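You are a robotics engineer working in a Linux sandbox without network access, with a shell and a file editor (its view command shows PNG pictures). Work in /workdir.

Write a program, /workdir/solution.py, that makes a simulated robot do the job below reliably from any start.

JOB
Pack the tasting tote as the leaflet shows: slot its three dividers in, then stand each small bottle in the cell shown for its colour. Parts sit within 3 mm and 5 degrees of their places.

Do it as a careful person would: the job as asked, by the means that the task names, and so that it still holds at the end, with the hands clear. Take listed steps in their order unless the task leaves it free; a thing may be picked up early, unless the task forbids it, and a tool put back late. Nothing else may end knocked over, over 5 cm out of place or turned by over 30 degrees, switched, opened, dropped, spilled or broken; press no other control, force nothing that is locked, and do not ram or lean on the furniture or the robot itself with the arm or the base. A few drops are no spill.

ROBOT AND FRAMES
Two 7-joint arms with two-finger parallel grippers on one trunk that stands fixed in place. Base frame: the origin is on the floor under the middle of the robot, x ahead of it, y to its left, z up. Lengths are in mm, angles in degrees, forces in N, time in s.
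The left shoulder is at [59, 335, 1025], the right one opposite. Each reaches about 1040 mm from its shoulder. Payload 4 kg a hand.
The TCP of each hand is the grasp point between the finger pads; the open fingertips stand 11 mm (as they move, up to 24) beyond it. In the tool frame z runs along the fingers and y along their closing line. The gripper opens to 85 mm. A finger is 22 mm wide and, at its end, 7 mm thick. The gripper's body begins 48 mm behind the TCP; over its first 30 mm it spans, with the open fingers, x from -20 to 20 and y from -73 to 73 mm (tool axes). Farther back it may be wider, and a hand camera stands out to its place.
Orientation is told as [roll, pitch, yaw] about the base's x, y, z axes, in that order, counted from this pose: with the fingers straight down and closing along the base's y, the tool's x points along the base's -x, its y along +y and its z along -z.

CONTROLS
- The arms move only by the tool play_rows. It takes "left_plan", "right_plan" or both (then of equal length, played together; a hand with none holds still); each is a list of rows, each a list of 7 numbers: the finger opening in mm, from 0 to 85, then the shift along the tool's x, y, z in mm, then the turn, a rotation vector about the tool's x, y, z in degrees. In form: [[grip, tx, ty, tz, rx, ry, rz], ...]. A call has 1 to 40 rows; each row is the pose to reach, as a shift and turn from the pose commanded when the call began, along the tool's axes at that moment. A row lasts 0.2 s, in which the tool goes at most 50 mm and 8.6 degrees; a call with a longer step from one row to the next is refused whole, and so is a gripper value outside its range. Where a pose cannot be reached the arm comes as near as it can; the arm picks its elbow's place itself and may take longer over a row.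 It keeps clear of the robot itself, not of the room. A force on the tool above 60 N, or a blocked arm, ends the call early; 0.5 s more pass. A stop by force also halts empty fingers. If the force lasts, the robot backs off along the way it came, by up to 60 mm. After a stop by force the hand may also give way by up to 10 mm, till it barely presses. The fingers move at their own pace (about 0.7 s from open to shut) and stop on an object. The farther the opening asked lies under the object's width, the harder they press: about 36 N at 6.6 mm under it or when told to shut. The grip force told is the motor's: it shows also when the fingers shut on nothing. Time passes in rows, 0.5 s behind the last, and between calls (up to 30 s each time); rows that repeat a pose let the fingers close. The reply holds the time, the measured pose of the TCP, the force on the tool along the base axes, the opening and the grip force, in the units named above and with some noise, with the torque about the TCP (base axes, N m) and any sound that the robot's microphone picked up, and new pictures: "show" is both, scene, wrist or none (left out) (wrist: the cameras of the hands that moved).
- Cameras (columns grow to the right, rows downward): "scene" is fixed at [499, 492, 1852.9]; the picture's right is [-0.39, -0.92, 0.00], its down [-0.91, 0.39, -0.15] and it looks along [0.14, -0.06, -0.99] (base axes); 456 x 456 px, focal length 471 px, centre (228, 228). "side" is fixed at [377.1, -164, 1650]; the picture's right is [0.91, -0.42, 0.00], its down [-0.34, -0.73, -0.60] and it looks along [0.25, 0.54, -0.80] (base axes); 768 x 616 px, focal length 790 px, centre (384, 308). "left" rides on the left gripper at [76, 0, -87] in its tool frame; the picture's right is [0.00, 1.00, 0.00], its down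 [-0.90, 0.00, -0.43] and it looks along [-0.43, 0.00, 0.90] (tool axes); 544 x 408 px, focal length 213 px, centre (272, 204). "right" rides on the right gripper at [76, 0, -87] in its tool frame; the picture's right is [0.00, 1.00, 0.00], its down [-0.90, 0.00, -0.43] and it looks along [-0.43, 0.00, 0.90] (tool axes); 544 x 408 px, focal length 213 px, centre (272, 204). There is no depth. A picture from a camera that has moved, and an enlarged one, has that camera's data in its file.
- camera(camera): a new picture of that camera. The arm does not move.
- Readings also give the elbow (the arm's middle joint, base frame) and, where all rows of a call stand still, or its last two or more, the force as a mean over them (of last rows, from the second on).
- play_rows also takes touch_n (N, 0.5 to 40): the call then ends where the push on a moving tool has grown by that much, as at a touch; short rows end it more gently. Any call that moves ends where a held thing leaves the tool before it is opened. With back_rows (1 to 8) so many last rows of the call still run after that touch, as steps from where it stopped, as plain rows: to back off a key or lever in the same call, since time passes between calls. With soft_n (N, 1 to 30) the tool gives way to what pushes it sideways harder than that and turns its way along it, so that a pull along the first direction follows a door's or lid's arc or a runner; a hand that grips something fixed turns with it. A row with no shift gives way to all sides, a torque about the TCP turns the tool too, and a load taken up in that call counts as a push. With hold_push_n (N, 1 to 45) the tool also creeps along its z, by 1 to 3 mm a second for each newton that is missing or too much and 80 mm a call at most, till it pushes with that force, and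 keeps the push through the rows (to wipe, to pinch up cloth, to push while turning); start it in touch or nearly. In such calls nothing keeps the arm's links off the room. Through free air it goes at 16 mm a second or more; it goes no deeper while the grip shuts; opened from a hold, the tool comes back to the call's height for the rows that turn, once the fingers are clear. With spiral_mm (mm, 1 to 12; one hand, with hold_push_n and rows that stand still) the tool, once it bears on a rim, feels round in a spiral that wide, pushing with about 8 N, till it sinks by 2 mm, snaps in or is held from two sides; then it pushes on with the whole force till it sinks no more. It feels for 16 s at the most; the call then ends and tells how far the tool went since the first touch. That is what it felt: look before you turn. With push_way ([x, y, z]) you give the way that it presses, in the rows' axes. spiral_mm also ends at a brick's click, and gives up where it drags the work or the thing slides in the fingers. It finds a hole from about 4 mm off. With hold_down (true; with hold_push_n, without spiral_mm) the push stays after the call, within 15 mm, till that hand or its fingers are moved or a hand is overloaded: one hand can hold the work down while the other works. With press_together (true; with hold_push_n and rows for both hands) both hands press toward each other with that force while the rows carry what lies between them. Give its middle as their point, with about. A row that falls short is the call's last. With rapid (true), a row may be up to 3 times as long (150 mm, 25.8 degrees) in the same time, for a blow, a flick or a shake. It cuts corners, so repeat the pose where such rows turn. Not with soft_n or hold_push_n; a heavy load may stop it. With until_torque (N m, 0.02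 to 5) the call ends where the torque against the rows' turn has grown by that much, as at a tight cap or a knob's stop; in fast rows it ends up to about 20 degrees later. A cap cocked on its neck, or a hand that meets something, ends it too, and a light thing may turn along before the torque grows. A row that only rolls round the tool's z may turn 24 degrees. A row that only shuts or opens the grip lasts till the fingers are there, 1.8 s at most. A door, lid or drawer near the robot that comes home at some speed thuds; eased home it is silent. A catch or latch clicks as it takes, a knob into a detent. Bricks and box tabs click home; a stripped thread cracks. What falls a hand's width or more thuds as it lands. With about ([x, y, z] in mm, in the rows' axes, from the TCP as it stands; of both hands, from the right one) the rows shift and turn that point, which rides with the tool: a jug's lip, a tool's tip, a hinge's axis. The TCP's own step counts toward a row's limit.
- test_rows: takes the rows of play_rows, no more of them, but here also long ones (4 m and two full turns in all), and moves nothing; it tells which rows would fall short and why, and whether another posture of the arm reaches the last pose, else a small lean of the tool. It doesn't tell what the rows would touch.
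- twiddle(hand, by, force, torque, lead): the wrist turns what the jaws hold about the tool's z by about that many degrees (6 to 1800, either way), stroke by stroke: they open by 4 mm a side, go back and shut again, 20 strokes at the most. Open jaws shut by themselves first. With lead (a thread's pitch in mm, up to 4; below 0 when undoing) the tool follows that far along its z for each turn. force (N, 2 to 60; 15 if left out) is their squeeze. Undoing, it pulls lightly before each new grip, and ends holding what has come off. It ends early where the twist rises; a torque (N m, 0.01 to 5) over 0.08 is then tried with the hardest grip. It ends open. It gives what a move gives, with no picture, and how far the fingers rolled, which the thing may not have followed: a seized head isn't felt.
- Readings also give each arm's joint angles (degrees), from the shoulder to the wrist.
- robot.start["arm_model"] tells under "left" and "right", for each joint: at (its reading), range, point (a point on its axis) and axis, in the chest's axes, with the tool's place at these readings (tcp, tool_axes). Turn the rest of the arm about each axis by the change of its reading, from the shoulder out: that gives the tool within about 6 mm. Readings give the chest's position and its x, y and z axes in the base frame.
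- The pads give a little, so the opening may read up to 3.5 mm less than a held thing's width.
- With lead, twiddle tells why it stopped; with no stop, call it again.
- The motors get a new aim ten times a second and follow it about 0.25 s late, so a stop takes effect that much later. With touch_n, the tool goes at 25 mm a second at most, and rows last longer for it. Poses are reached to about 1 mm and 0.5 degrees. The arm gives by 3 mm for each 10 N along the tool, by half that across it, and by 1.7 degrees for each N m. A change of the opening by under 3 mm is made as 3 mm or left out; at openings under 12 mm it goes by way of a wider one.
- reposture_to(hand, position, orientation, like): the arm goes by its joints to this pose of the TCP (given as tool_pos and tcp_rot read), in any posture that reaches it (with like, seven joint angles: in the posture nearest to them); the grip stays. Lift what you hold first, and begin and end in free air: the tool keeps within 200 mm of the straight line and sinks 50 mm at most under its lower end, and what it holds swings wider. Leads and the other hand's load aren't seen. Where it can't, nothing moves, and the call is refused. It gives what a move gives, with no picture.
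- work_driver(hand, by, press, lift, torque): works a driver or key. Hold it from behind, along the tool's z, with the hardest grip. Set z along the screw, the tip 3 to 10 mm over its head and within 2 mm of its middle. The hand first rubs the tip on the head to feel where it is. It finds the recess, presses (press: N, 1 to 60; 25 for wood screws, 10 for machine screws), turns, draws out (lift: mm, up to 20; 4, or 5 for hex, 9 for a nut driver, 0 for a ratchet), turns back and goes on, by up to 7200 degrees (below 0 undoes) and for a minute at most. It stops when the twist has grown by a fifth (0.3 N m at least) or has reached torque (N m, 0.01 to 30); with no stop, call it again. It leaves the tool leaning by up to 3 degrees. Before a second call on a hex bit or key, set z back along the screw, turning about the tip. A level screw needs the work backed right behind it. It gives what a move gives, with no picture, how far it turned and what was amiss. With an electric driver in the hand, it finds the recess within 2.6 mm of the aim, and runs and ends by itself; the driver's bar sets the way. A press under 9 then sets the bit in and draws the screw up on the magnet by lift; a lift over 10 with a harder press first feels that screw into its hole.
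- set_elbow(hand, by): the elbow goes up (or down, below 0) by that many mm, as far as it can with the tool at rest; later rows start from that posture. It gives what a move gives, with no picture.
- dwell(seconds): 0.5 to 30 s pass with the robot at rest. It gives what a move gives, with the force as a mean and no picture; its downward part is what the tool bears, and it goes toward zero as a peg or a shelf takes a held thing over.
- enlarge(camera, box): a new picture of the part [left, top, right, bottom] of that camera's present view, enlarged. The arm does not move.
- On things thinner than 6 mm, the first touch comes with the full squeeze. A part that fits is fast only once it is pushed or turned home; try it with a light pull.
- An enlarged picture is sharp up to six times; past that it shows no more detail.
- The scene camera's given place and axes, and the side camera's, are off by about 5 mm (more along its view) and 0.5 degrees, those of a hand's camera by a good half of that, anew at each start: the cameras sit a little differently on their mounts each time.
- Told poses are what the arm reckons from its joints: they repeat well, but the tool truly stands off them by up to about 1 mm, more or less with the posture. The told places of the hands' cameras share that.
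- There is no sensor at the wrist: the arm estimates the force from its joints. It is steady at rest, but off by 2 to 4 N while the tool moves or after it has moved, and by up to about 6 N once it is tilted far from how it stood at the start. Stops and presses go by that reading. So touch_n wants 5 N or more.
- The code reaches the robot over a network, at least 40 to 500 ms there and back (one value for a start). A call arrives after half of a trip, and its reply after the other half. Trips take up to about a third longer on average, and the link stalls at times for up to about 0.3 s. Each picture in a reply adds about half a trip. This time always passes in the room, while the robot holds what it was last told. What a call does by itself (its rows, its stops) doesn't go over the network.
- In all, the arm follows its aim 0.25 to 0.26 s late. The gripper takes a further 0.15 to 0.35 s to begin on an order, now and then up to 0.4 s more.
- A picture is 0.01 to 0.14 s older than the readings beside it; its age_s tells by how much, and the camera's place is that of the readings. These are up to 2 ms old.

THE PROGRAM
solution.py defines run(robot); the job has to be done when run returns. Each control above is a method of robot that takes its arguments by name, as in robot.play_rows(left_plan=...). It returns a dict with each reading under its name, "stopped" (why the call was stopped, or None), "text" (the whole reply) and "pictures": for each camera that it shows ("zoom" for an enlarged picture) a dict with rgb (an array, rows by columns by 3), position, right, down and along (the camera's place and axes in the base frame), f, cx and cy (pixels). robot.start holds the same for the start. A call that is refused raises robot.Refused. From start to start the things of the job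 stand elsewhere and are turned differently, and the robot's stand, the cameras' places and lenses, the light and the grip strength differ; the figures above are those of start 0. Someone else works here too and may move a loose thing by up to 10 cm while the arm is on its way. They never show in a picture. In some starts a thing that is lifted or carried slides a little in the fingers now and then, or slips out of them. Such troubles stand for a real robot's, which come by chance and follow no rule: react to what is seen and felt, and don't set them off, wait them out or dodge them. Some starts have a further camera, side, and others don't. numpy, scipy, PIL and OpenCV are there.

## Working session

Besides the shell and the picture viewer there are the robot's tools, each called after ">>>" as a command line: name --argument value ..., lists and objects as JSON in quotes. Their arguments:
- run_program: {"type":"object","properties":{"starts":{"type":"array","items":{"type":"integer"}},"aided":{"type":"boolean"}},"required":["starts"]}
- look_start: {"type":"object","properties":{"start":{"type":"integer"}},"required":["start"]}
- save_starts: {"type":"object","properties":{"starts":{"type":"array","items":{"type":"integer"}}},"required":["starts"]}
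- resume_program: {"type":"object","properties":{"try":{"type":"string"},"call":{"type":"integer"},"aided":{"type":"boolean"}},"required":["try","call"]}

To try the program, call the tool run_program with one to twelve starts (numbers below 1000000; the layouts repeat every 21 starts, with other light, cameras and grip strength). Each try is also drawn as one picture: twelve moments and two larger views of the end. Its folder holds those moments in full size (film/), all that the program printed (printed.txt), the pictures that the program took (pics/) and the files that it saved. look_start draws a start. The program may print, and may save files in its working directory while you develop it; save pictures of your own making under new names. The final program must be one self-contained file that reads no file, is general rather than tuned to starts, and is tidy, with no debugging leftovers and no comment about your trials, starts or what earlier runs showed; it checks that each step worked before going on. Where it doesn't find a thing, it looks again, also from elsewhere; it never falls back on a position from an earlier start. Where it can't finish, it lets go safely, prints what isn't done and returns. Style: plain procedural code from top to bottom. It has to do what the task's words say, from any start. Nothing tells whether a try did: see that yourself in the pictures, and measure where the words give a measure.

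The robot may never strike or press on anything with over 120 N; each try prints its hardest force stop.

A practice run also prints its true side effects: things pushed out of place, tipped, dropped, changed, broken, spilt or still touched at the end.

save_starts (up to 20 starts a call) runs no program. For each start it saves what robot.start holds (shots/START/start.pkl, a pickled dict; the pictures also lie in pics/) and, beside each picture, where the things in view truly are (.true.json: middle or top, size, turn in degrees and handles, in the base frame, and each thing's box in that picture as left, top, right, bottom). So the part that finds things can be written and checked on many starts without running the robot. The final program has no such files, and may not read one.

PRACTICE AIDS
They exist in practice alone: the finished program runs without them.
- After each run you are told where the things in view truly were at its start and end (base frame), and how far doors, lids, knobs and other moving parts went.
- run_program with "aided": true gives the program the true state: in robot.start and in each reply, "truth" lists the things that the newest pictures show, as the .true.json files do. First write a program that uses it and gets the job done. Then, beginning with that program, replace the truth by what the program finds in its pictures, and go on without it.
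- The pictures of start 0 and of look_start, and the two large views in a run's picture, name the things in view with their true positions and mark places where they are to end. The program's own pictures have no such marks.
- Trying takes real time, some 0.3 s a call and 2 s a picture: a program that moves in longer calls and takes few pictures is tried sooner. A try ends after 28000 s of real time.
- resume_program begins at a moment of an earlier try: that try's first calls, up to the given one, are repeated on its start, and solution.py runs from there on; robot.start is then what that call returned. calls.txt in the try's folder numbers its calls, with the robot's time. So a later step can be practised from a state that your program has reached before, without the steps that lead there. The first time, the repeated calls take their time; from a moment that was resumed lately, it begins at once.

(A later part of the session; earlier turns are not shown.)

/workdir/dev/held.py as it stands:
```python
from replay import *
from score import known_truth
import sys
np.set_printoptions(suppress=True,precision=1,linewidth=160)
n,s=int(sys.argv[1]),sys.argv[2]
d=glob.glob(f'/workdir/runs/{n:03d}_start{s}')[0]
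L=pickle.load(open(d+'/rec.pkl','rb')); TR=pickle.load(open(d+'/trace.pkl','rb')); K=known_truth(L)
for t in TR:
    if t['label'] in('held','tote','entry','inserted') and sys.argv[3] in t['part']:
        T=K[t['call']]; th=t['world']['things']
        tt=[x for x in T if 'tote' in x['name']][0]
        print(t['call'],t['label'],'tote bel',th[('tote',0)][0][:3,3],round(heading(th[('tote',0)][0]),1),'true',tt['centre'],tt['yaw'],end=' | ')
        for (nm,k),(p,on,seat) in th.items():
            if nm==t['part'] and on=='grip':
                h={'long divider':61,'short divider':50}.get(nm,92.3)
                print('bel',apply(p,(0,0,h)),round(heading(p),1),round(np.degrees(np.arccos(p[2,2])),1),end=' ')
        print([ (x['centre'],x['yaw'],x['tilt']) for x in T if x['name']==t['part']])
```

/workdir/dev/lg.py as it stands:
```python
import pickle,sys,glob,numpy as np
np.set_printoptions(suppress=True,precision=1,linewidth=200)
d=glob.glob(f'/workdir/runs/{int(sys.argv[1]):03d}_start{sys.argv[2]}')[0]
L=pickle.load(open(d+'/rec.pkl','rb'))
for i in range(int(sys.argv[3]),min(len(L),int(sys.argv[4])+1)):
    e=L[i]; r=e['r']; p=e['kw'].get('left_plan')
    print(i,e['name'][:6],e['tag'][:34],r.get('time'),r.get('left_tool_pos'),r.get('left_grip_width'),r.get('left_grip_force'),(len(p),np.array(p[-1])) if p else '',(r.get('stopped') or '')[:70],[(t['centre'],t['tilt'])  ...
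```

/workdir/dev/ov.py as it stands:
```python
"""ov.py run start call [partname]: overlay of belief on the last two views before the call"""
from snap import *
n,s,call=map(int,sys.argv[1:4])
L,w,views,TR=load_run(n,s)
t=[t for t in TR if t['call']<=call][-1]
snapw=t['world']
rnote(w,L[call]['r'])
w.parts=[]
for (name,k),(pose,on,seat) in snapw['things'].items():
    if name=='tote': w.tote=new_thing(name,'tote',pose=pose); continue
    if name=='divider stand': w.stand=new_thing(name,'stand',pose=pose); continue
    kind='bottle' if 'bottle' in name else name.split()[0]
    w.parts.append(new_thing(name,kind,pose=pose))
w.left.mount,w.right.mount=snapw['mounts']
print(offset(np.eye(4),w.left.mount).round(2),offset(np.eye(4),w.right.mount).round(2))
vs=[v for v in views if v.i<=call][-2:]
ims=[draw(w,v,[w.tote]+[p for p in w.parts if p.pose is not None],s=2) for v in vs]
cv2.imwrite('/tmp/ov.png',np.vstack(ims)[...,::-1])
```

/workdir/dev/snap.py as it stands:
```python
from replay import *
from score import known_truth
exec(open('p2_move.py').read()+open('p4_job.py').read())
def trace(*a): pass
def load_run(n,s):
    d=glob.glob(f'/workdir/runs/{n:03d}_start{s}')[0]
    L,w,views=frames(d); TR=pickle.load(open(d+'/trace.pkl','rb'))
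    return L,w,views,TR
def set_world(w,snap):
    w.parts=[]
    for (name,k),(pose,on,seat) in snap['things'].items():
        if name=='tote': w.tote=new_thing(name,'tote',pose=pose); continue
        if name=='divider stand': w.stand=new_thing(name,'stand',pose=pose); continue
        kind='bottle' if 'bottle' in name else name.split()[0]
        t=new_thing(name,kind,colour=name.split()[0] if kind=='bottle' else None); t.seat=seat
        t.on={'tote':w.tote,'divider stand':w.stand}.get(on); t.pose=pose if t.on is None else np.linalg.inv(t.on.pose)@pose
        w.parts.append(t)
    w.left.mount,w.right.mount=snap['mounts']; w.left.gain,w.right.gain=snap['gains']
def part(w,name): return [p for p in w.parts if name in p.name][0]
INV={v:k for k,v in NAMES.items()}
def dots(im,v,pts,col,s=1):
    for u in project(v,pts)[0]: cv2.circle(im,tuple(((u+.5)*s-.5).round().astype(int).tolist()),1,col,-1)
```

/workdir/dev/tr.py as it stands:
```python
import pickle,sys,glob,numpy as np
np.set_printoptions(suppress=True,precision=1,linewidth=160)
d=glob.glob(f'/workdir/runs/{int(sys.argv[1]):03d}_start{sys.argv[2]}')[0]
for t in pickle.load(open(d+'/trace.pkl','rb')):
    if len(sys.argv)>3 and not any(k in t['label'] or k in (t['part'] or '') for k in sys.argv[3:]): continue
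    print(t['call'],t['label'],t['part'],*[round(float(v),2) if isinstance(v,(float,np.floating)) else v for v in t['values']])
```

>>> run_program --starts '[104,105,106,107,108,109,110,111,112,113,114,115]' --aided true

```text
start 104: the program ran to its end; ended at 554 s after 302 calls; force stops 0; side effects: none; picture: runs/031_start104/film.png
truly, at the start (base frame, mm): tasting tote middle [691.0, 372.0, 784.0], turned -133.0 degrees; short divider middle [724.0, 606.0, 798.0], turned -12.0 degrees; short divider middle [715.0, 561.0, 798.0], turned -12.0 degrees; long divider middle [733.0, 650.0, 809.0], turned -12.0 degrees; small elderberry bottle middle [681.0, -69.0, 832.0], turned -154.0 degrees; small gooseberry bottle middle [609.0, 80.0, 832.0], turned -87.0 degrees; small raspberry bottle middle [716.0, 165.0, 832.0], turned 6.0 degrees; small dandelion bottle middle [532.0, 200.0, 832.0], turned 150.0 degrees; small blueberry bottle middle [562.0, -21.0, 832.0], turned -72.0 degrees; small rosehip bottle middle [847.0, 104.0, 832.0], turned 179.0 degrees; divider stand middle [724.0, 604.0, 754.0], turned -102.0 degrees
truly, at the end (base frame, mm): tasting tote middle [685.0, 367.0, 784.0], turned -133.0 degrees; short divider middle [666.0, 346.0, 798.0], turned -43.0 degrees; short divider middle [705.0, 388.0, 798.0], turned -43.0 degrees; long divider middle [685.0, 366.0, 809.0], turned 47.0 degrees; small elderberry bottle middle [748.0, 390.0, 840.0], turned -118.0 degrees; small gooseberry bottle middle [706.0, 348.0, 840.0], turned 104.0 degrees; small raspberry bottle middle [667.0, 304.0, 840.0], turned 23.0 degrees; small dandelion bottle middle [704.0, 427.0, 840.0], turned -163.0 degrees; small blueberry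 bottle middle [665.0, 385.0, 840.0], turned -39.0 degrees; small rosehip bottle middle [625.0, 343.0, 840.0], turned 166.0 degrees; divider stand middle [718.0, 609.0, 754.0], turned -104.0 degrees; leaflet middle [982.0, 428.0, 873.0], turned -88.0 degrees
The tote is packed.

start 105: the program ran to its end; ended at 600 s after 376 calls; force stops 0; side effects: none; picture: runs/031_start105/film.png
truly, at the start (base frame, mm): tasting tote middle [737.0, 382.0, 784.0], turned -89.0 degrees; short divider middle [626.0, 641.0, 798.0], turned -33.0 degrees; short divider middle [602.0, 603.0, 798.0], turned -33.0 degrees; long divider middle [651.0, 679.0, 809.0], turned -33.0 degrees; small elderberry bottle middle [591.0, 373.0, 832.0], turned 7.0 degrees; small gooseberry bottle middle [679.0, 97.0, 832.0], turned -126.0 degrees; small raspberry bottle middle [748.0, 218.0, 832.0], turned -26.0 degrees; small dandelion bottle middle [593.0, 68.0, 832.0], turned 148.0 degrees; small blueberry bottle middle [548.0, 292.0, 832.0], turned 154.0 degrees; small rosehip bottle middle [564.0, 157.0, 832.0], turned 18.0 degrees; divider stand middle [625.0, 639.0, 754.0], turned -123.0 degrees
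truly, at the end (base frame, mm): tasting tote middle [737.0, 382.0, 784.0], turned -89.0 degrees; short divider middle [739.0, 354.0, 798.0], turned 1.0 degrees; short divider middle [738.0, 410.0, 798.0], turned 2.0 degrees; long divider middle [738.0, 382.0, 809.0], turned 91.0 degrees; small elderberry bottle middle [764.0, 439.0, 840.0], turned 20.0 degrees; small gooseberry bottle middle [766.0, 382.0, 840.0], turned -108.0 degrees; small raspberry bottle middle [767.0, 325.0, 840.0], turned -10.0 degrees; small dandelion bottle middle [708.0, 437.0, 840.0], turned 179.0 degrees; small blueberry bottle middle [709.0, 381.0, 840.0], turned -174.0 degrees; small rosehip bottle middle [711.0, 324.0, 840.0], turned -39.0 degrees; leaflet middle [1041.0, 356.0, 873.0], turned -94.0 degrees; divider stand middle [629.0, 645.0, 754.0], turned -123.0 degrees
The tote is packed.

start 106: the program ran to its end; ended at 401 s after 246 calls; force stops 0; side effects: none; picture: runs/031_start106/film.png
truly, at the start (base frame, mm): tasting tote middle [777.0, 434.0, 784.0], turned 166.0 degrees; short divider middle [602.0, 683.0, 798.0], turned 30.0 degrees; short divider middle [624.0, 644.0, 798.0], turned 30.0 degrees; long divider middle [579.0, 722.0, 809.0], turned 30.0 degrees; small elderberry bottle middle [600.0, 537.0, 832.0], turned 77.0 degrees; small gooseberry bottle middle [719.0, 259.0, 832.0], turned 69.0 degrees; small raspberry bottle middle [610.0, 81.0, 832.0], turned 25.0 degrees; small dandelion bottle middle [507.0, 56.0, 832.0], turned -176.0 degrees; small blueberry bottle middle [549.0, 215.0, 832.0], turned 111.0 degrees; small rosehip bottle middle [612.0, 443.0, 832.0], turned -165.0 degrees; divider stand middle [603.0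, 682.0, 754.0], turned -60.0 degrees
truly, at the end (base frame, mm): tasting tote middle [778.0, 434.0, 784.0], turned 166.0 degrees; short divider middle [750.0, 440.0, 798.0], turned 76.0 degrees; short divider middle [805.0, 427.0, 798.0], turned 76.0 degrees; long divider middle [777.0, 434.0, 809.0], turned -14.0 degrees; small elderberry bottle middle [826.0, 393.0, 840.0], turned 63.0 degrees; small gooseberry bottle middle [771.0, 406.0, 840.0], turned 70.0 degrees; small raspberry bottle middle [715.0, 419.0, 840.0], turned 56.0 degrees; small dandelion bottle middle [840.0, 448.0, 840.0], turned -129.0 degrees; small blueberry bottle middle [785.0, 460.0, 840.0], turned 82.0 degrees; small rosehip bottle middle [730.0, 475.0, 840.0], turned 166.0 degrees; divider stand middle [601.0, 686.0, 754.0], turned -59.0 degrees; leaflet middle [1044.0, 387.0, 873.0], turned -96.0 degrees
The tote is packed.

start 107: the program ran to its end; ended at 523 s after 296 calls; force stops 0; side effects: none; picture: runs/031_start107/film.png
truly, at the start (base frame, mm): tasting tote middle [713.0, 376.0, 784.0], turned 132.0 degrees; short divider middle [621.0, 609.0, 798.0], turned 8.0 degrees; short divider middle [627.0, 564.0, 798.0], turned 8.0 degrees; long divider middle [615.0, 654.0, 809.0], turned 8.0 degrees; small elderberry bottle middle [611.0, 183.0, 832.0], turned 94.0 degrees; small gooseberry bottle middle [769.0, 177.0, 832.0], turned -131.0 degrees; small raspberry bottle middle [641.0, 45.0, 832.0], turned 55.0 degrees; small dandelion bottle middle [797.0, -12.0, 832.0], turned 47.0 degrees; small blueberry bottle middle [526.0, 410.0, 832.0], turned 109.0 degrees; small rosehip bottle middle [522.0, -76.0, 832.0], turned -62.0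 degrees; divider stand middle [621.0, 607.0, 754.0], turned -82.0 degrees
truly, at the end (base frame, mm): tasting tote middle [713.0, 376.0, 784.0], turned 132.0 degrees; short divider middle [694.0, 397.0, 798.0], turned 42.0 degrees; short divider middle [733.0, 355.0, 798.0], turned 42.0 degrees; long divider middle [713.0, 376.0, 809.0], turned -48.0 degrees; small elderberry bottle middle [730.0, 314.0, 840.0], turned 125.0 degrees; small gooseberry bottle middle [693.0, 356.0, 840.0], turned -119.0 degrees; small raspberry bottle middle [654.0, 399.0, 840.0], turned 97.0 degrees; small dandelion bottle middle [773.0, 353.0, 840.0], turned 104.0 degrees; small blueberry bottle middle [735.0, 395.0, 840.0], turned 152.0 degrees; small rosehip bottle middle [695.0, 440.0, 840.0], turned 11.0 degrees; divider stand middle [621.0, 609.0, 754.0], turned -82.0 degrees; leaflet middle [1032.0, 227.0, 873.0], turned -88.0 degrees
The tote is packed.

start 108: the program ran to its end; ended at 100 s after 55 calls; force stops 0; side effects: none; picture: runs/031_start108/film.png
truly, at the start (base frame, mm): tasting tote middle [750.0, 388.0, 784.0], turned 121.0 degrees; short divider middle [668.0, 629.0, 798.0], turned 18.0 degrees; short divider middle [682.0, 586.0, 798.0], turned 18.0 degrees; long divider middle [653.0, 672.0, 809.0], turned 18.0 degrees; small elderberry bottle middle [582.0, -93.0, 832.0], turned 77.0 degrees; small gooseberry bottle middle [748.0, 127.0, 832.0], turned 122.0 degrees; small raspberry bottle middle [571.0, 67.0, 832.0], turned 10.0 degrees; small dandelion bottle middle [571.0, 294.0, 832.0], turned 94.0 degrees; small blueberry bottle middle [540.0, 487.0, 832.0], turned 101.0 degrees; small rosehip bottle middle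 [732.0, -73.0, 832.0], turned -163.0 degrees
truly, at the end (base frame, mm): tasting tote middle [750.0, 388.0, 784.0], turned 121.0 degrees; short divider middle [668.0, 629.0, 798.0], turned 19.0 degrees; short divider middle [743.0, 399.0, 774.0], turned 31.0 degrees; long divider middle [653.0, 671.0, 809.0], turned 19.0 degrees; small elderberry bottle middle [582.0, -93.0, 832.0], turned 77.0 degrees; small gooseberry bottle middle [748.0, 127.0, 832.0], turned 122.0 degrees; small raspberry bottle middle [571.0, 67.0, 832.0], turned 10.0 degrees; small dandelion bottle middle [571.0, 294.0, 832.0], turned 94.0 degrees; small blueberry bottle middle [540.0, 487.0, 832.0], turned 101.0 degrees; small rosehip bottle middle [732.0, -73.0, 832.0], turned -163.0 degrees; divider stand middle [668.0, 629.0, 754.0], turned -71.0 degrees
Stopped, because the short divider is lost. Not packed: short divider, short divider, long divider, purple bottle, green bottle, red bottle, yellow bottle, blue bottle, orange bottle.

start 109: the program ran to its end; ended at 451 s after 268 calls; force stops 0; side effects: none; picture: runs/031_start109/film.png
truly, at the start (base frame, mm): tasting tote middle [697.0, 365.0, 784.0], turned -93.0 degrees; short divider middle [674.0, 632.0, 798.0], turned 22.0 degrees; short divider middle [691.0, 591.0, 798.0], turned 22.0 degrees; long divider middle [657.0, 674.0, 809.0], turned 22.0 degrees; small elderberry bottle middle [564.0, 382.0, 832.0], turned -145.0 degrees; small gooseberry bottle middle [774.0, 166.0, 832.0], turned -39.0 degrees; small raspberry bottle middle [539.0, 64.0, 832.0], turned -125.0 degrees; small dandelion bottle middle [551.0, 155.0, 832.0], turned -53.0 degrees; small blueberry bottle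 middle [730.0, 54.0, 832.0], turned -26.0 degrees; small rosehip bottle middle [642.0, 105.0, 832.0], turned -57.0 degrees; divider stand middle [675.0, 631.0, 754.0], turned -68.0 degrees
truly, at the end (base frame, mm): tasting tote middle [697.0, 365.0, 784.0], turned -93.0 degrees; short divider middle [696.0, 336.0, 798.0], turned -3.0 degrees; short divider middle [700.0, 393.0, 798.0], turned -3.0 degrees; long divider middle [698.0, 365.0, 809.0], turned 87.0 degrees; small elderberry bottle middle [730.0, 420.0, 840.0], turned -119.0 degrees; small gooseberry bottle middle [726.0, 363.0, 840.0], turned 1.0 degrees; small raspberry bottle middle [723.0, 306.0, 840.0], turned -112.0 degrees; small dandelion bottle middle [672.0, 424.0, 840.0], turned -41.0 degrees; small blueberry bottle middle [669.0, 365.0, 840.0], turned 16.0 degrees; small rosehip bottle middle [666.0, 310.0, 840.0], turned -46.0 degrees; leaflet middle [983.0, 246.0, 873.0], turned -99.0 degrees; divider stand middle [673.0, 635.0, 754.0], turned -67.0 degrees
The tote is packed.

start 110: the program ran to its end; ended at 456 s after 240 calls; force stops 0; side effects: none; picture: runs/031_start110/film.png
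truly, at the start (base frame, mm): tasting tote middle [711.0, 296.0, 784.0], turned 115.0 degrees; short divider middle [649.0, 529.0, 798.0], turned 3.0 degrees; short divider middle [651.0, 484.0, 798.0], turned 3.0 degrees; long divider middle [647.0, 574.0, 809.0], turned 3.0 degrees; small elderberry bottle middle [655.0, 51.0, 832.0], turned 14.0 degrees; small gooseberry bottle middle [759.0, -44.0, 832.0], turned -57.0 degrees; small raspberry bottle middle [807.0, 98.0, 832.0], turned -115.0 degrees; small dandelion bottle middle [652.0, -94.0, 832.0], turned 158.0 degrees; small blueberry bottle middle [577.0, 87.0, 832.0], turned 178.0 degrees; small rosehip bottle middle [548.0, 263.0, 832.0], turned 6.0 degrees; divider stand middle [649.0, 527.0, 754.0], turned -87.0 degrees
truly, at the end (base frame, mm): tasting tote middle [711.0, 296.0, 784.0], turned 115.0 degrees; short divider middle [699.0, 322.0, 798.0], turned 25.0 degrees; short divider middle [723.0, 270.0, 798.0], turned 25.0 degrees; long divider middle [711.0, 296.0, 809.0], turned -65.0 degrees; small elderberry bottle middle [709.0, 232.0, 840.0], turned 38.0 degrees; small gooseberry bottle middle [684.0, 282.0, 840.0], turned -33.0 degrees; small raspberry bottle middle [662.0, 336.0, 840.0], turned -106.0 degrees; small dandelion bottle middle [760.0, 256.0, 840.0], turned -162.0 degrees; small blueberry bottle middle [738.0, 308.0, 840.0], turned -142.0 degrees; small rosehip bottle middle [713.0, 359.0, 840.0], turned 45.0 degrees; leaflet middle [972.0, 385.0, 873.0], turned -101.0 degrees; divider stand middle [649.0, 533.0, 754.0], turned -87.0 degrees
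The tote is packed.

start 111: the program ran to its end; ended at 515 s after 280 calls; force stops 0; side effects: none; picture: runs/031_start111/film.png
truly, at the start (base frame, mm): tasting tote middle [708.0, 373.0, 784.0], turned -103.0 degrees; short divider middle [671.0, 634.0, 798.0], turned 0.0 degrees; short divider middle [671.0, 589.0, 798.0], turned 0.0 degrees; long divider middle [670.0, 679.0, 809.0], turned 0.0 degrees; small elderberry bottle middle [555.0, 410.0, 832.0], turned -78.0 degrees; small gooseberry bottle middle [735.0, 168.0, 832.0], turned 111.0 degrees; small raspberry bottle middle [530.0, -2.0, 832.0], turned -98.0 degrees; small dandelion bottle middle [702.0, -62.0, 832.0], turned 159.0 degrees; small blueberry bottle middle [630.0, 154.0, 832.0], turned 133.0 degrees; small rosehip bottle middle [790.0, 32.0, 832.0], turned 0.0 degrees
truly, at the end (base frame, mm): tasting tote middle [708.0, 373.0, 784.0], turned -103.0 degrees; short divider middle [702.0, 345.0, 798.0], turned -13.0 degrees; short divider middle [715.0, 401.0, 798.0], turned -13.0 degrees; long divider middle [708.0, 374.0, 809.0], turned 77.0 degrees; small elderberry bottle middle [749.0, 421.0, 840.0], turned -106.0 degrees; small gooseberry bottle middle [736.0, 367.0, 840.0], turned 129.0 degrees; small raspberry bottle middle [723.0, 311.0, 840.0], turned -66.0 degrees; small dandelion bottle middle [694.0, 434.0, 840.0], turned -168.0 degrees; small blueberry bottle middle [679.0, 380.0, 840.0], turned 149.0 degrees; small rosehip bottle middle [668.0, 325.0, 840.0], turned 17.0 degrees; leaflet middle [984.0, 307.0, 873.0], turned -91.0 degrees; divider stand middle [671.0, 637.0, 754.0], turned -90.0 degrees
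The tote is packed.

start 112: the program ran to its end; ended at 389 s after 251 calls; force stops 0; side effects: none; picture: runs/031_start112/film.png
truly, at the start (base frame, mm): tasting tote middle [646.0, 403.0, 784.0], turned -140.0 degrees; short divider middle [684.0, 633.0, 798.0], turned -11.0 degrees; short divider middle [675.0, 589.0, 798.0], turned -11.0 degrees; long divider middle [693.0, 677.0, 809.0], turned -11.0 degrees; small elderberry bottle middle [751.0, 234.0, 832.0], turned 49.0 degrees; small gooseberry bottle middle [695.0, 136.0, 832.0], turned 61.0 degrees; small raspberry bottle middle [603.0, 60.0, 832.0], turned 136.0 degrees; small dandelion bottle middle [628.0, -106.0, 832.0], turned 6.0 degrees; small blueberry bottle middle [556.0, 203.0, 832.0], turned 131.0 degrees; small rosehip bottle middle [775.0, 67.0, 832.0], turned -1.0 degrees
truly, at the end (base frame, mm): tasting tote middle [646.0, 404.0, 784.0], turned -140.0 degrees; short divider middle [625.0, 385.0, 798.0], turned -50.0 degrees; short divider middle [669.0, 422.0, 798.0], turned -50.0 degrees; long divider middle [647.0, 404.0, 809.0], turned 40.0 degrees; small elderberry bottle middle [709.0, 418.0, 840.0], turned 75.0 degrees; small gooseberry bottle middle [664.0, 382.0, 840.0], turned 86.0 degrees; small raspberry bottle middle [622.0, 345.0, 840.0], turned 161.0 degrees; small dandelion bottle middle [673.0, 464.0, 840.0], turned 60.0 degrees; small blueberry bottle middle [628.0, 425.0, 840.0], turned 126.0 degrees; small rosehip bottle middle [586.0, 388.0, 840.0], turned 9.0 degrees; divider stand middle [684.0, 635.0, 754.0], turned -101.0 degrees
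The tote is packed.

start 113: the program ran to its end; ended at 427 s after 275 calls; force stops 0; side effects: none; picture: runs/031_start113/film.png
truly, at the start (base frame, mm): tasting tote middle [716.0, 272.0, 784.0], turned -177.0 degrees; short divider middle [618.0, 507.0, 798.0], turned -27.0 degrees; short divider middle [598.0, 467.0, 798.0], turned -27.0 degrees; long divider middle [639.0, 547.0, 809.0], turned -27.0 degrees; small elderberry bottle middle [757.0, 144.0, 832.0], turned -161.0 degrees; small gooseberry bottle middle [623.0, -37.0, 832.0], turned -1.0 degrees; small raspberry bottle middle [623.0, 120.0, 832.0], turned -144.0 degrees; small dandelion bottle middle [535.0, -7.0, 832.0], turned 151.0 degrees; small blueberry bottle middle [562.0, 300.0, 832.0], turned -165.0 degrees; small rosehip bottle middle [707.0, 25.0, 832.0], turned 35.0 degrees; divider stand middle [618.0, 506.0, 754.0], turned -117.0 degrees
truly, at the end (base frame, mm): tasting tote middle [716.0, 272.0, 784.0], turned -177.0 degrees; short divider middle [688.0, 269.0, 798.0], turned -87.0 degrees; short divider middle [745.0, 273.0, 798.0], turned -87.0 degrees; long divider middle [716.0, 271.0, 809.0], turned 3.0 degrees; small elderberry bottle middle [774.0, 244.0, 840.0], turned -158.0 degrees; small gooseberry bottle middle [717.0, 242.0, 840.0], turned 13.0 degrees; small raspberry bottle middle [661.0, 239.0, 840.0], turned -143.0 degrees; small dandelion bottle middle [771.0, 302.0, 840.0], turned 168.0 degrees; small blueberry bottle middle [713.0, 298.0, 840.0], turned 168.0 degrees; small rosehip bottle middle [658.0, 295.0, 840.0], turned 53.0 degrees; divider stand middle [619.0, 511.0, 754.0], turned -117.0 degrees; leaflet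 middle [1011.0, 404.0, 873.0], turned -101.0 degrees
The tote is packed.

start 114: the program ran to its end; ended at 398 s after 222 calls; force stops 0; side effects: tt raspberry broken; picture: runs/031_start114/film.png
truly, at the start (base frame, mm): tasting tote middle [715.0, 484.0, 784.0], turned 66.0 degrees; short divider middle [611.0, 710.0, 798.0], turned 23.0 degrees; short divider middle [629.0, 669.0, 798.0], turned 23.0 degrees; long divider middle [593.0, 752.0, 809.0], turned 23.0 degrees; small elderberry bottle middle [753.0, 257.0, 832.0], turned -16.0 degrees; small gooseberry bottle middle [642.0, 121.0, 832.0], turned -42.0 degrees; small raspberry bottle middle [552.0, 402.0, 832.0], turned -162.0 degrees; small dandelion bottle middle [589.0, -17.0, 832.0], turned 13.0 degrees; small blueberry bottle middle [520.0, 501.0, 832.0], turned 127.0 degrees; small rosehip bottle middle [599.0, 220.0, 832.0], turned -130.0 degrees
truly, at the end (base frame, mm): tasting tote middle [715.0, 483.0, 784.0], turned 65.0 degrees; short divider middle [703.0, 457.0, 798.0], turned -24.0 degrees; short divider middle [727.0, 509.0, 798.0], turned -24.0 degrees; long divider middle [714.0, 483.0, 809.0], turned 66.0 degrees; small elderberry bottle middle [753.0, 257.0, 832.0], turned -16.0 degrees; small gooseberry bottle middle [642.0, 121.0, 832.0], turned -42.0 degrees; small raspberry bottle middle [-8726.0, 5804.0, -59911.0], turned 50.0 degrees; small dandelion bottle middle [589.0, -17.0, 832.0], turned 13.0 degrees; small blueberry bottle middle [520.0, 501.0, 832.0], turned 128.0 degrees; small rosehip bottle middle [599.0, 220.0, 832.0], turned -130.0 degrees; divider stand middle [610.0, 713.0, 754.0], turned -66.0 degrees
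Stopped, because the red bottle is lost. Not packed: red bottle, green bottle, purple bottle, orange bottle, blue bottle, yellow bottle.

start 115: the program ran to its end; ended at 403 s after 247 calls; force stops 0; side effects: none; picture: runs/031_start115/film.png
truly, at the start (base frame, mm): tasting tote middle [668.0, 483.0, 784.0], turned 168.0 degrees; short divider middle [599.0, 676.0, 798.0], turned 5.0 degrees; short divider middle [603.0, 631.0, 798.0], turned 5.0 degrees; long divider middle [595.0, 721.0, 809.0], turned 5.0 degrees; small elderberry bottle middle [603.0, 64.0, 832.0], turned -79.0 degrees; small gooseberry bottle middle [562.0, -27.0, 832.0], turned -92.0 degrees; small raspberry bottle middle [662.0, 322.0, 832.0], turned -125.0 degrees; small dandelion bottle middle [558.0, 324.0, 832.0], turned 119.0 degrees; small blueberry bottle middle [614.0, 216.0, 832.0], turned -66.0 degrees; small rosehip bottle middle [728.0, 62.0, 832.0], turned 38.0 degrees
truly, at the end (base frame, mm): tasting tote middle [668.0, 484.0, 784.0], turned 167.0 degrees; short divider middle [640.0, 490.0, 798.0], turned 77.0 degrees; short divider middle [696.0, 478.0, 798.0], turned 77.0 degrees; long divider middle [668.0, 484.0, 809.0], turned -13.0 degrees; small elderberry bottle middle [718.0, 443.0, 840.0], turned -43.0 degrees; small gooseberry bottle middle [660.0, 459.0, 840.0], turned -59.0 degrees; small raspberry bottle middle [606.0, 468.0, 840.0], turned -113.0 degrees; small dandelion bottle middle [730.0, 500.0, 840.0], turned 136.0 degrees; small blueberry bottle middle [674.0, 512.0, 840.0], turned -63.0 degrees; small rosehip bottle middle [618.0, 524.0, 840.0], turned 36.0 degrees; divider stand middle [599.0, 681.0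, 754.0], turned -85.0 degrees
The tote is packed.
```

```bash
cd /workdir/dev; python score.py 31 | cut -c1-170 | grep -v " moved "
```

```text
104 worst 1.6 BAD 1 ('small elderberry bottle', [-2.8, 1.4, -0.3], 0) stan 0.56 tote 0.22 held 0.67 seat 0.82 slid []
     31 MOVER tote [-26.7  56.    0.   -0.   -0.   -2.1]
     82 endwise long divider 0.13
     82 MOVER tote [ 21.9 -31.6  -0.   -0.   -0.   -0.6]
     92 endwise long divider 0.38
     133 MOVER tote [-53.8   3.5  -0.    0.   -0.   21.9]
     140 trouble green bottle the tote cannot be
     149 located green bottle 1.48 None [793.7 430.3 777.1] -0.1 [1.5 1.5 1.5]
     156 located green bottle 1.48 None [793.2 431.1 778.4] -0.11 [1.5 1.5 1.4]
     183 located green bottle 1.78 None [539.9 699.7 740. ] 1.0 [1.8 1.5 1.5 1.5]
     277 MOVER orange bottle [-34.7 -75.    0.    0.    0.    0. ]
105 worst 1.5 ok stan 0.63 tote 0.33 held 0.56 seat 0.84 slid [22, 16, 8, 5, 3]
     64 MOVER divider stand [-65.7 -31.9   0.    0.    0.   -7.1]
     78 endwise long divider 0.93
     88 located long divider 1.75 divider stand [649.2 678.2 748. ] 1.0 [1.8 1.7 0.9 1.2 0.9 1.7 1.  1.2 1.  1.7 1.1 1.2 1. ]
     99 endwise long divider 0.64
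     102 endwise long divider -0.01
     143 MOVER tote [ -6.7 -35.   -0.   -0.   -0.    8.8]
     207 MOVER orange bottle [  7.4 -34.6   0.    0.    0.    0. ]
     226 inserted orange bottle 88.82 stopped in row 11  [ 0.5 -0.2 88.8] 0
     232 inserted orange bottle 81.08 stopped in row 13  [ 0.7  0.2 81.1] 0
     238 inserted orange bottle 76.38 stopped in row 14  [ 0.7 -0.6 76.4] 0
     244 inserted orange bottle 76.66 stopped in row 14  [-0.5  0.2 76.7] 0
     250 inserted orange bottle 76.38 stopped in row 14  [ 0.4  0.4 76.4] 0
     256 inserted orange bottle 76.66 stopped in row 14  [ 1.6 -0.5 76.7] 0
     262 inserted orange bottle 76.76 stopped in row 14  [-0.1  0.4 76.8] 0
     268 inserted orange bottle 76.58 stopped in row 13  [ 1.1  0.2 76.6] 0
     274 inserted orange bottle 76.79 stopped in row 13  [-0.1  0.9 76.8] 0
     280 inserted orange bottle 76.54 stopped in row 13  [-0.2 -1.2 76.5] 0
     286 inserted orange bottle 76.6 stopped in row 14  [ 1.   0.3 76.6] 0
     292 inserted orange bottle 76.63 stopped in row 14  [ 0.7  1.1 76.6] 0
     293 trouble orange bottle the orange bottle 
     302 located orange bottle 1.59 None [693.6 310.  832.1] 0.78 [0.9 1.6 1.6 1.6]
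     329 located orange bottle 1.82 None [639.1 147.3 740. ] 1.0 [1.8 1.6 1.6 1.6]
     351 MOVER blue bottle [-15.5 -48.9   0.    0.    0.    0. ]
106 worst 1.2 ok stan 0.11 tote 0.17 held 0.55 seat 0.79 slid []
     42 MOVER divider stand [ 48.2  -8.9   0.   -0.    0.  -21.4]
     70 MOVER divider stand [ 58.1  14.8   0.   -0.    0.  -14.2]
     81 located long divider 1.57 None [577.2 724.6 744.9] 1.0 [1.5 1.6 0.9 1.2 0.9 1.6 1.1 1.2 1.1 1.6 1.  1.1 0.9]
     92 endwise long divider 1.76
     95 endwise long divider 0.98
     158 MOVER tote [12.9 72.   0.   0.  -0.  21.6]
     221 MOVER orange bottle [-67.4  58.4   0.    0.    0.    0. ]
107 worst 3.0 ok stan 0.17 tote 0.25 held 0.64 seat 0.83 slid [-3, 7]
     75 endwise long divider 1.03
     75 MOVER tote [ -5.6  46.5  -0.   -0.    0.  -21.8]
     85 endwise long divider -0.78
     104 MOVER tote [-8.1 46.5  0.  -0.   0.  24.2]
     111 trouble purple bottle the tote cannot be
     120 located purple bottle 1.6 None [551.1 131.4 764. ] 0.0 [0.9 1.6 1.6 1.6]
     147 located purple bottle 1.74 None [540.9 251.7 740. ] 1.0 [1.7 1.3 1.3 1.4]
     191 MOVER red bottle [32.5 32.3  0.   0.   0.   0. ]
     219 MOVER yellow bottle [14.1 40.   0.   0.   0.   0. ]
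     230 located yellow bottle 1.88 None [797.9 -11.2 740. ] 1.0 [1.9 1.6 1.6 1.6]
     290 inserted orange bottle 2.62 stopped in row 28  [-0.4 -0.5  2.6] 0
108 worst 0.0 BAD 9 ('long divider', [292.5, -63.1, 0.0], 0) stan 0.76 tote 0.29 held 0.76 slid []
     31 MOVER tote [ 38.3 -22.4  -0.    0.   -0.    3.9]
     38 trouble short divider the tote cannot be
     48 located short divider 1.13 None [760.3 353.  774.7] 0.01 [1.  1.  1.1 0.9 1.1 1.  0.9 0.9 1.1 0.9 0.9 1.  1.  0.9]
     55 located short divider 1.18 None [784.4 367.6 787.3] 0.11 [1.  1.  1.1 1.  1.2 1.  1.  1.  1.2 1.  1.  1.  0.9 0.9]
109 worst 1.5 ok stan 0.55 tote 0.28 held 0.77 seat 0.79 slid [3]
     31 MOVER tote [ 36.7   7.5  -0.   -0.   -0.  -20.9]
     82 endwise long divider 0.59
     85 endwise long divider -0.51
     138 located green bottle 1.78 None [780.3 210.7 740. ] 1.0 [1.8 1.3 1.3 1.3]
     162 MOVER tote [ 87.6 -11.9  -0.   -0.    0.  -14.4]
     188 MOVER yellow bottle [15.  61.8  0.   0.   0.   0. ]
     217 MOVER blue bottle [-81.1 -22.3   0.    0.    0.    0. ]
     131 STOP stopped in row 6 (left hand): the held thing left the tool; the comman ['put', 'f'] [778.7, 234.6, 1028.8]
110 worst 1.9 ok stan 0.23 tote 0.85 held 0.62 seat 0.77 slid []
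     42 MOVER divider stand [ 44.4 -12.7   0.   -0.   -0.    8.1]
     78 endwise long divider 0.8
     81 endwise long divider -0.41
     89 MOVER purple bottle [12.6 73.1  0.   0.   0.   0. ]
     185 MOVER blue bottle [18.  31.7  0.   0.   0.  -0. ]
     196 located blue bottle 1.74 None [576.6  86.3 740. ] 1.0 [1.7 1.3 1.3 1.2]
     218 MOVER tote [ 52.1  19.9  -0.   -0.    0.  -13. ]
111 worst 1.9 ok stan 0.16 tote 0.17 held 0.74 seat 0.81 slid []
     23 MOVER divider stand [-29.6 -47.5   0.   -0.    0.    3.4]
     34 located short divider 1.2 divider stand [668.7 588.  748. ] 1.0 [1.2 0.9 0.9 1.  0.8 0.9 0.9 0.9 0.9 0.9 1.  0.9 0.9]
     41 located short divider 1.34 divider stand [668.6 588.3 748. ] 1.0 [1.3 1.1 1.  1.2 0.9 1.2 0.9 1.1 1.  1.1 1.  1.2 0.9]
     96 endwise long divider 1.3
     99 endwise long divider 0.12
     110 MOVER purple bottle [-4.6 41.1  0.   0.   0.  -0. ]
     121 located purple bottle 1.7 None [554.  410.2 740. ] 1.0 [1.7 1.4 1.4 1.4]
     154 MOVER tote [78.8 51.7  0.  -0.  -0.  -5.4]
     176 MOVER red bottle [35.9 -6.5  0.   0.   0.  -0. ]
     187 located red bottle 1.88 None [529.2  -1.  740. ] 1.0 [1.9 1.6 1.6 1.6]
112 worst 2.4 ok stan 0.29 tote 0.25 held 0.55 seat 0.84 slid []
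     42 MOVER divider stand [ 6.1 52.8 -0.  -0.  -0.  17. ]
     78 endwise long divider -0.24
     78 MOVER tote [61.3 10.8  0.   0.   0.  17.5]
     88 endwise long divider 0.3
     170 MOVER yellow bottle [ 45.  -69.4  -0.    0.    0.   -0. ]
     181 located yellow bottle 1.83 None [ 627.8 -105.4  740. ] 1.0 [1.8 1.5 1.5 1.4]
     226 MOVER orange bottle [-41.9 -28.    0.    0.    0.    0. ]
113 worst 2.5 ok stan 0.52 tote 0.87 held 0.73 seat 0.75 slid [23]
     41 located short divider 1.51 None [600.7 470.6 746.7] 1.0 [1.5 1.5 1.  1.3 1.  1.5 1.  1.3 1.  1.2 1.1 1.3 1.1]
     48 located short divider 1.43 divider stand [598.4 465.8 748. ] 1.0 [1.4 1.1 1.  1.1 1.1 1.  1.  1.  0.9 1.  1.  1.3 1. ]
     70 MOVER divider stand [-42.    2.1   0.   -0.    0.   10. ]
     106 endwise long divider 0.51
     109 endwise long divider -0.02
     164 MOVER red bottle [ 24.  -37.5  -0.    0.    0.   -0. ]
     170 no grip red bottle
     179 located red bottle 1.77 None [623.1 118.9 740. ] 1.0 [1.8 1.4 1.5 1.5]
     201 MOVER yellow bottle [ -7.  -52.2   0.    0.    0.    0. ]
     248 MOVER orange bottle [ 66.1 -69.6   0.    0.    0.    0. ]
114 worst 0.6 BAD 6 ('small elderberry bottle', [-131.8, -159.0, -8.3], 0) stan 0.75 tote 0.27 held 0.69 seat 0.87 slid []
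     31 MOVER tote [-23.5 -29.1  -0.    0.    0.  -13.6]
     65 inserted short divider 6.67 stopped in row 19  [ 0.  -0.3  6.7] 0
     82 endwise long divider 2.15
     85 endwise long divider 1.39
     104 MOVER tote [46.5  6.8 -0.  -0.   0.  19.8]
     116 inserted red bottle 100.1 stopped in row 9 ( [  0.6   0.3 100.1] 0
     122 inserted red bottle 100.65 stopped in row 9 ( [  0.9  -0.7 100.7] 0
     128 inserted red bottle 100.57 stopped in row 9 ( [ -0.5   0.  100.6] 0
     134 inserted red bottle 100.37 stopped in row 9 ( [  0.3   1.  100.4] 0
     140 inserted red bottle 100.52 stopped in row 8 ( [ -0.6  -1.2 100.5] 0
     146 inserted red bottle 100.26 stopped in row 9 ( [  0.1  -0.1 100.3] 0
     152 inserted red bottle 100.54 stopped in row 9 ( [ -0.2   0.1 100.5] 0
     158 inserted red bottle 100.21 stopped in row 9 ( [ -0.3   0.1 100.2] 0
     164 inserted red bottle 99.81 stopped in row 9 ( [-0.8 -0.1 99.8] 0
     170 inserted red bottle 100.22 stopped in row 9 ( [  0.9  -0.8 100.2] 0
     176 inserted red bottle 99.83 stopped in row 9 ( [-0.7  0.6 99.8] 0
     177 trouble red bottle the red bottle doe
     186 located red bottle 1.13 None [743.  588.1 849.8] -0.6 [1.1 1.1 1.1]
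     193 located red bottle 1.25 None [739.8 579.5 854.6] -0.57 [1.2 1.3 1.2]
     215 located red bottle 0.84 None [1028.1  155.9  740.5] 0.46 [0.8 0.8 0.8]
     222 located red bottle 0.81 None [884.1 251.5 980.9] -0.98 [0.8 0.8 0.8]
115 worst 1.6 BAD 1 ('small gooseberry bottle', [2.2, -2.8, -0.3], 0) stan 0.54 tote 0.29 held 0.71 seat 0.78 slid [11]
     64 MOVER tote [-38.2 -10.3   0.    0.    0.   -9.5]
     75 endwise long divider 0.74
     78 endwise long divider 0.76
     102 inserted purple bottle 11.08 stopped in row 27  [ 0.5  0.4 11.1] 0
     154 MOVER tote [-26.9 -58.1  -0.   -0.    0.   18. ]
     172 MOVER yellow bottle [ 75.3 -24.9   0.    0.    0.    0. ]
     222 MOVER orange bottle [-86.9  20.7   0.    0.    0.    0. ]
```

```bash
cd /workdir/dev; sed -i "s/if x\['name'\]==t\['part'\]/if x['name']==t['part'] or NAMES.get(x['name'].split()[1])==t['part'].split()[0]/" held.py; python held.py 31 105 orange | head -14; python tr.py 31 105 orange | head -20 | cut -c1-150; python held.py 31 114 red | head -12;  python tr.py 31 114 red tote| sed -n '/MOVER/,$p' | tail -n +14 | head -22 | cut -c1-150; python tr.py 31 115 green| cut -c1-150
```

```text
221 held tote bel [737.7 380.7 740. ] -88.5 true [737.0, 382.0, 784.0] -89.0 | bel [562.8 156.3 861.2] 0.1 0.2 11 found orange bottle 0.89
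207 MOVER orange bottle [  7.4 -34.6   0.    0.    0.    0. ]
210 moved orange bottle 0.17 0.83 [-8.5 39.   0.   0.   0.   0. ]
213 standing orange bottle 0.77
215 standing orange bottle 0.69
221 held orange bottle 0.85 [-0.5  0.1 -1.2 -0.   0.1 -0. ]
224 tote orange bottle 0.99
224 held orange bottle 0.6 [ -1.1   2.  -16.1  -0.    2.1   0. ]
225 entry orange bottle [ 0.5  0.2 -0.2 -0.3 -0.2  0.2] [-0.1 -0.8  0.4 -0.2  0.2 -0.3]
226 inserted orange bottle 88.82 stopped in row 11 (left hand): the force on the tool changed by as much as was asked; the commanded pose now lies on 
230 tote orange bottle 0.98
230 held orange bottle 0.56 [-0.5 -1.8 -7.8  0.   0.2 -0. ]
231 entry orange bottle [-0.4  0.3  0.   0.2  0.   0.2] [-0.1  0.6 -0.2  0.3 -0.  -0.1]
232 inserted orange bottle 81.08 stopped in row 13 (left hand): the force on the tool changed by as much as was asked; the commanded pose now lies on 
236 tote orange bottle 0.97
236 held orange bottle 0.63 [-1.1 -0.4 -4.5 -0.  -0.3 -0. ]
237 entry orange bottle [-0.3 -0.4  0.5 -0.1  0.1  0.1] [ 0.2  1.3 -0.5 -0.1 -0.1 -0.2]
238 inserted orange bottle 76.38 stopped in row 14 (left hand): the force on the tool changed by as much as was asked; the commanded pose now lies on 
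242 tote orange bottle 0.98
242 held orange bottle 0.62 [ 0.1 -0.1 -0.1 -0.   0.1 -0. ]
104 held tote bel [713.9 484.1 740. ] 65.8 true [715.0, 484.0, 784.0] 66.0 | bel [550.9 402.  861.8] 30.0 0.5 104 held red bottle 0.82 [-0.5  0.3 -0.4  0.   0.7 -0. ]
104 MOVER tote [46.5  6.8 -0.  -0.   0.  19.8]
107 tote red bottle 0.31
109 moved tote 0.53 0.79 [-85.2  24.1   0.    0.    0.  -18.8]
114 tote red bottle 0.67
114 held red bottle 0.81 [ 0.5 -0.3  0.7  0.   0.2 -0. ]
115 entry red bottle [-0.7  0.  -0.1  0.2  0.   0. ] [-0.6  0.5 -0.2  0.2 -0.   0.1]
116 inserted red bottle 100.1 stopped in row 9 (left hand): the force on the tool changed by as much as was asked; the commanded pose now lies on the 
120 tote red bottle 0.67
120 held red bottle 0.8 [ 0.2 -0.   0.5  0.   0.2  0. ]
121 entry red bottle [ 0.2 -0.4  0.3 -0.2 -0.1 -0.2] [ 0.1  0.7 -0.1 -0.3  0.1  0. ]
122 inserted red bottle 100.65 stopped in row 9 (left hand): the force on the tool changed by as much as was asked; the commanded pose now lies on the
126 tote red bottle 0.68
126 held red bottle 0.81 [ 0.1 -0.2 -0.1  0.   0.2 -0. ]
127 entry red bottle [-0.1 -0.1 -0.7 -0.1 -0.2 -0.1] [-1.  -1.4  0.6 -0.1  0.2  0. ]
128 inserted red bottle 100.57 stopped in row 9 (left hand): the force on the tool changed by as much as was asked; the commanded pose now lies on the
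132 tote red bottle 0.66
132 held red bottle 0.81 [-0.2  0.  -0.4  0.   0.2 -0. ]
133 entry red bottle [-0.3  0.7  0.2  0.   0.1  0.6] [ 2.1  0.1 -0.3  0.3 -0.1 -0.5]
134 inserted red bottle 100.37 stopped in row 9 (left hand): the force on the tool changed by as much as was asked; the commanded pose now lies on the
138 tote red bottle 0.66
138 held red bottle 0.78 [0.  0.1 0.3 0.  0.3 0. ]
11 found green bottle 0.94
121 standing green bottle 0.85
123 standing green bottle 0.82
129 held green bottle 0.87 [-1.2 -0.2 -0.1  0.   0.2 -0. ]
132 tote green bottle 0.94
132 held green bottle 0.8 [ 1.3  0.  -0.6  0.   0.7  0. ]
133 entry green bottle [ 0.4  0.2 -0.1  0.2 -0.4 -0.1] [-1.   0.4  0.3  0.2  0.4  0.2]
137 inserted green bottle 0.89 None [0.6 0.3 0.9] 3
143 tote green bottle 0.93
143 seated green bottle 0.91 [-0.2 -0.8 -0.1  0.  -0.  -0. ]Traceback (most recent call last):
  File "/workdir/dev/held.py", line 17, in <module>
    print([ (x['centre'],x['yaw'],x['tilt']) for x in T if x['name']==t['part'] or NAMES.get(x['name'].split()[1])==t['part'].split()[0]])
                                                                                             ~~~~~~~~~~~~~~~~~^^^
IndexError: list index out of range
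Traceback (most recent call last):
  File "/workdir/dev/held.py", line 17, in <module>
    print([ (x['centre'],x['yaw'],x['tilt']) for x in T if x['name']==t['part'] or NAMES.get(x['name'].split()[1])==t['part'].split()[0]])
                                                                                             ~~~~~~~~~~~~~~~~~^^^
IndexError: list index out of range
```

```bash
cd /workdir/dev; sed -i "s/NAMES.get(x\['name'\].split()\[1\])/NAMES.get((x['name']+' x').split()[1])/" held.py; python held.py 31 105 orange | head -14 | cut -c1-200; python held.py 31 114 red | head -8| cut -c1-200; python lg.py 31 115 133 250 gooseb | awk '{k=$(NF-3) $(NF-2) $(NF-1); if(k!=p) print; p=k}' | grep -v '\[\]$' | cut -c1-220 | head -12; python ov.py 31 105 242; cp /tmp/ov.png /tmp/ov1.png;  python ov.py 31 114 114; python -c "
import cv2,numpy as np
a=cv2.imread('/tmp/ov1.png');b=cv2.imread('/tmp/ov.png');cv2.imwrite('/tmp/ov.png',cv2.resize(np.hstack([a,b]),None,fx=.8,fy=.8,interpolation=cv2.INTER_AREA))"
```

```text
221 held tote bel [737.7 380.7 740. ] -88.5 true [737.0, 382.0, 784.0] -89.0 | bel [562.8 156.3 861.2] 0.1 0.2 [([563.0, 157.0, 862.0], 18.0, 0)]
224 tote tote bel [737.3 380.5 740. ] -88.5 true [737.0, 382.0, 784.0] -89.0 | bel [710.8 322.8 988. ] 1.3 0.1 [([704.0, 316.0, 962.0], 16.0, 6)]
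224 held tote bel [737.1 380.5 740. ] -88.5 true [737.0, 382.0, 784.0] -89.0 | bel [706.8 324.7 971.9] 1.3 2.0 [([704.0, 316.0, 962.0], 16.0, 6)]
225 entry tote bel [737.1 380.5 740. ] -88.5 true [737.0, 382.0, 784.0] -89.0 | bel [710.2 322.2 970.7] 1.2 0.2 [([707.0, 314.0, 961.0], 16.0, 5)]
226 inserted tote bel [737.1 380.5 740. ] -88.5 true [737.0, 382.0, 784.0] -89.0 | bel [710.6 322.8 929.1] 1.8 0.2 [([708.0, 314.0, 920.0], 17.0, 5)]
230 tote tote bel [737.  380.2 740. ] -88.5 true [737.0, 382.0, 784.0] -89.0 | bel [710.4 322.5 987.3] 1.3 0.4 [([708.0, 314.0, 978.0], 16.0, 5)]
230 held tote bel [736.9 380.2 740. ] -88.5 true [737.0, 382.0, 784.0] -89.0 | bel [709.7 320.8 979.5] 1.3 0.3 [([708.0, 314.0, 978.0], 16.0, 5)]
231 entry tote bel [736.9 380.2 740. ] -88.5 true [737.0, 382.0, 784.0] -89.0 | bel [709.7 322.6 970.1] 1.4 0.3 [([707.0, 316.0, 968.0], 16.0, 5)]
232 inserted tote bel [736.9 380.2 740. ] -88.5 true [737.0, 382.0, 784.0] -89.0 | bel [710.6 322.3 921.4] 1.4 0.2 [([708.0, 316.0, 920.0], 16.0, 5)]
236 tote tote bel [737.  380.3 740. ] -88.5 true [737.0, 382.0, 784.0] -89.0 | bel [709.2 322.5 987. ] 1.4 0.3 [([707.0, 316.0, 985.0], 16.0, 5)]
236 held tote bel [737.  380.4 740. ] -88.5 true [737.0, 382.0, 784.0] -89.0 | bel [708.5 322.  982.5] 1.4 0.1 [([707.0, 316.0, 985.0], 16.0, 5)]
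237 entry tote bel [737.  380.4 740. ] -88.5 true [737.0, 382.0, 784.0] -89.0 | bel [710.  324.  969.8] 1.4 0.1 [([708.0, 318.0, 973.0], 16.0, 5)]
238 inserted tote bel [737.  380.4 740. ] -88.5 true [737.0, 382.0, 784.0] -89.0 | bel [710.4 323.3 916.7] 1.4 0.2 [([708.0, 317.0, 919.0], 16.0, 5)]
242 tote tote bel [737.  380.2 740. ] -88.5 true [737.0, 382.0, 784.0] -89.0 | bel [709.6 322.4 987.8] 1.8 0.0 [([708.0, 317.0, 990.0], 17.0, 5)]
104 held tote bel [713.9 484.1 740. ] 65.8 true [715.0, 484.0, 784.0] 66.0 | bel [550.9 402.  861.8] 30.0 0.5 [([552.0, 402.0, 863.0], -162.0, 0)]
107 tote tote bel [720.4 527.8 740. ] 82.4 true [715.0, 484.0, 784.0] 66.0 | bel [702.8 588.5 987.7] 20.9 0.4 [([703.0, 589.0, 988.0], -171.0, 1)]
114 tote tote bel [702.8 458.9 740. ] 65.8 true [715.0, 484.0, 784.0] 66.0 | bel [700.  522.5 987.6] 20.9 0.2 [([700.0, 523.0, 988.0], -171.0, 0)]
114 held tote bel [702.8 459.1 740. ] 65.8 true [715.0, 484.0, 784.0] 66.0 | bel [700.3 522.3 988.3] 20.9 0.4 [([700.0, 523.0, 988.0], -171.0, 0)]
115 entry tote bel [702.8 459.1 740. ] 65.8 true [715.0, 484.0, 784.0] 66.0 | bel [699.6 522.8 970.1] 20.9 0.2 [([700.0, 523.0, 970.0], -171.0, 1)]
116 inserted tote bel [702.8 459.1 740. ] 65.8 true [715.0, 484.0, 784.0] 66.0 | bel [700.6 522.8 940.4] 20.9 0.2 [([700.0, 523.0, 941.0], -171.0, 1)]
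120 tote tote bel [703.  459.4 740. ] 65.8 true [715.0, 484.0, 784.0] 66.0 | bel [700.6 522.5 987. ] 20.8 0.4 [([701.0, 523.0, 987.0], -172.0, 1)]
120 held tote bel [703.2 459.6 740. ] 65.8 true [715.0, 484.0, 784.0] 66.0 | bel [700.5 522.5 987.5] 20.8 0.4 [([701.0, 523.0, 987.0], -172.0, 1)]
133 play_r move<put<f<attempt<pack 227.8 [659.4, 454.1, 1054.2] 25.6 26.3 (5, array([ 0. , -8.4,  0.2, 14. , -0.1,  0.8,  0. ]))  [([661.0, 455.0, 970.0], 1)]
134 play_r move<lower<put<f<attempt 234.1 [658.9, 453.7, 924.4] 25.6 26.9 (28, array([  0. , -56.2,   0.1, 116.2,  -0.1,   0.2,   0. ]))  [([662.0, 454.0, 841.0], 1)]
135 play_r move<lower<put<f<attempt 235.3 [659.0, 454.0, 924.4] 25.6 26.6 (3, array([ 0. ,  0.2, -0.2, -0.1,  0. , -0.1,  0. ]))  [([662.0, 455.0, 841.0], 1)]
136 play_r move<lower<put<f<attempt 236.5 [659.2, 454.5, 925.0] 25.6 26.9 (3, array([ 0. ,  0.1, -0.1, -0.2,  0.1, -0.1,  0.1]))  [([662.0, 455.0, 842.0], 1)]
137 play_r move<lower<put<f<attempt 237.7 [659.1, 454.5, 924.8] 25.6 26.9 (3, array([ 0. , -0.1,  0.1, -0. ,  0. , -0.1,  0. ]))  [([662.0, 455.0, 841.0], 1)]
138 play_r set_grip<put<f<attempt<pack 239.3 [659.2, 454.5, 924.8] 40.3 0.1 (3, array([40.,  0.,  0.,  0.,  0.,  0.,  0.]))  [([662.0, 455.0, 840.0], 0)]
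155 play_r move<put<f<attempt<pack 262.5 [650.6, 498.9, 1070.2] 25.6 26.4 (18, array([   0. ,   43.4, -176.3, -117.5,    7.7,    0.7,  -16.2]))  [([660.0, 459.0, 840.0], 0)]
[ 0.78  0.59  0.39 -0.15 -0.06  0.06] [ 0.85 -1.34 -2.34 -0.19  0.01  0.07]
[-2.14  0.78  1.11 -0.04 -0.03 -0.02] [ 4.11  0.47  2.57 -0.15  0.23 -0.05]
```

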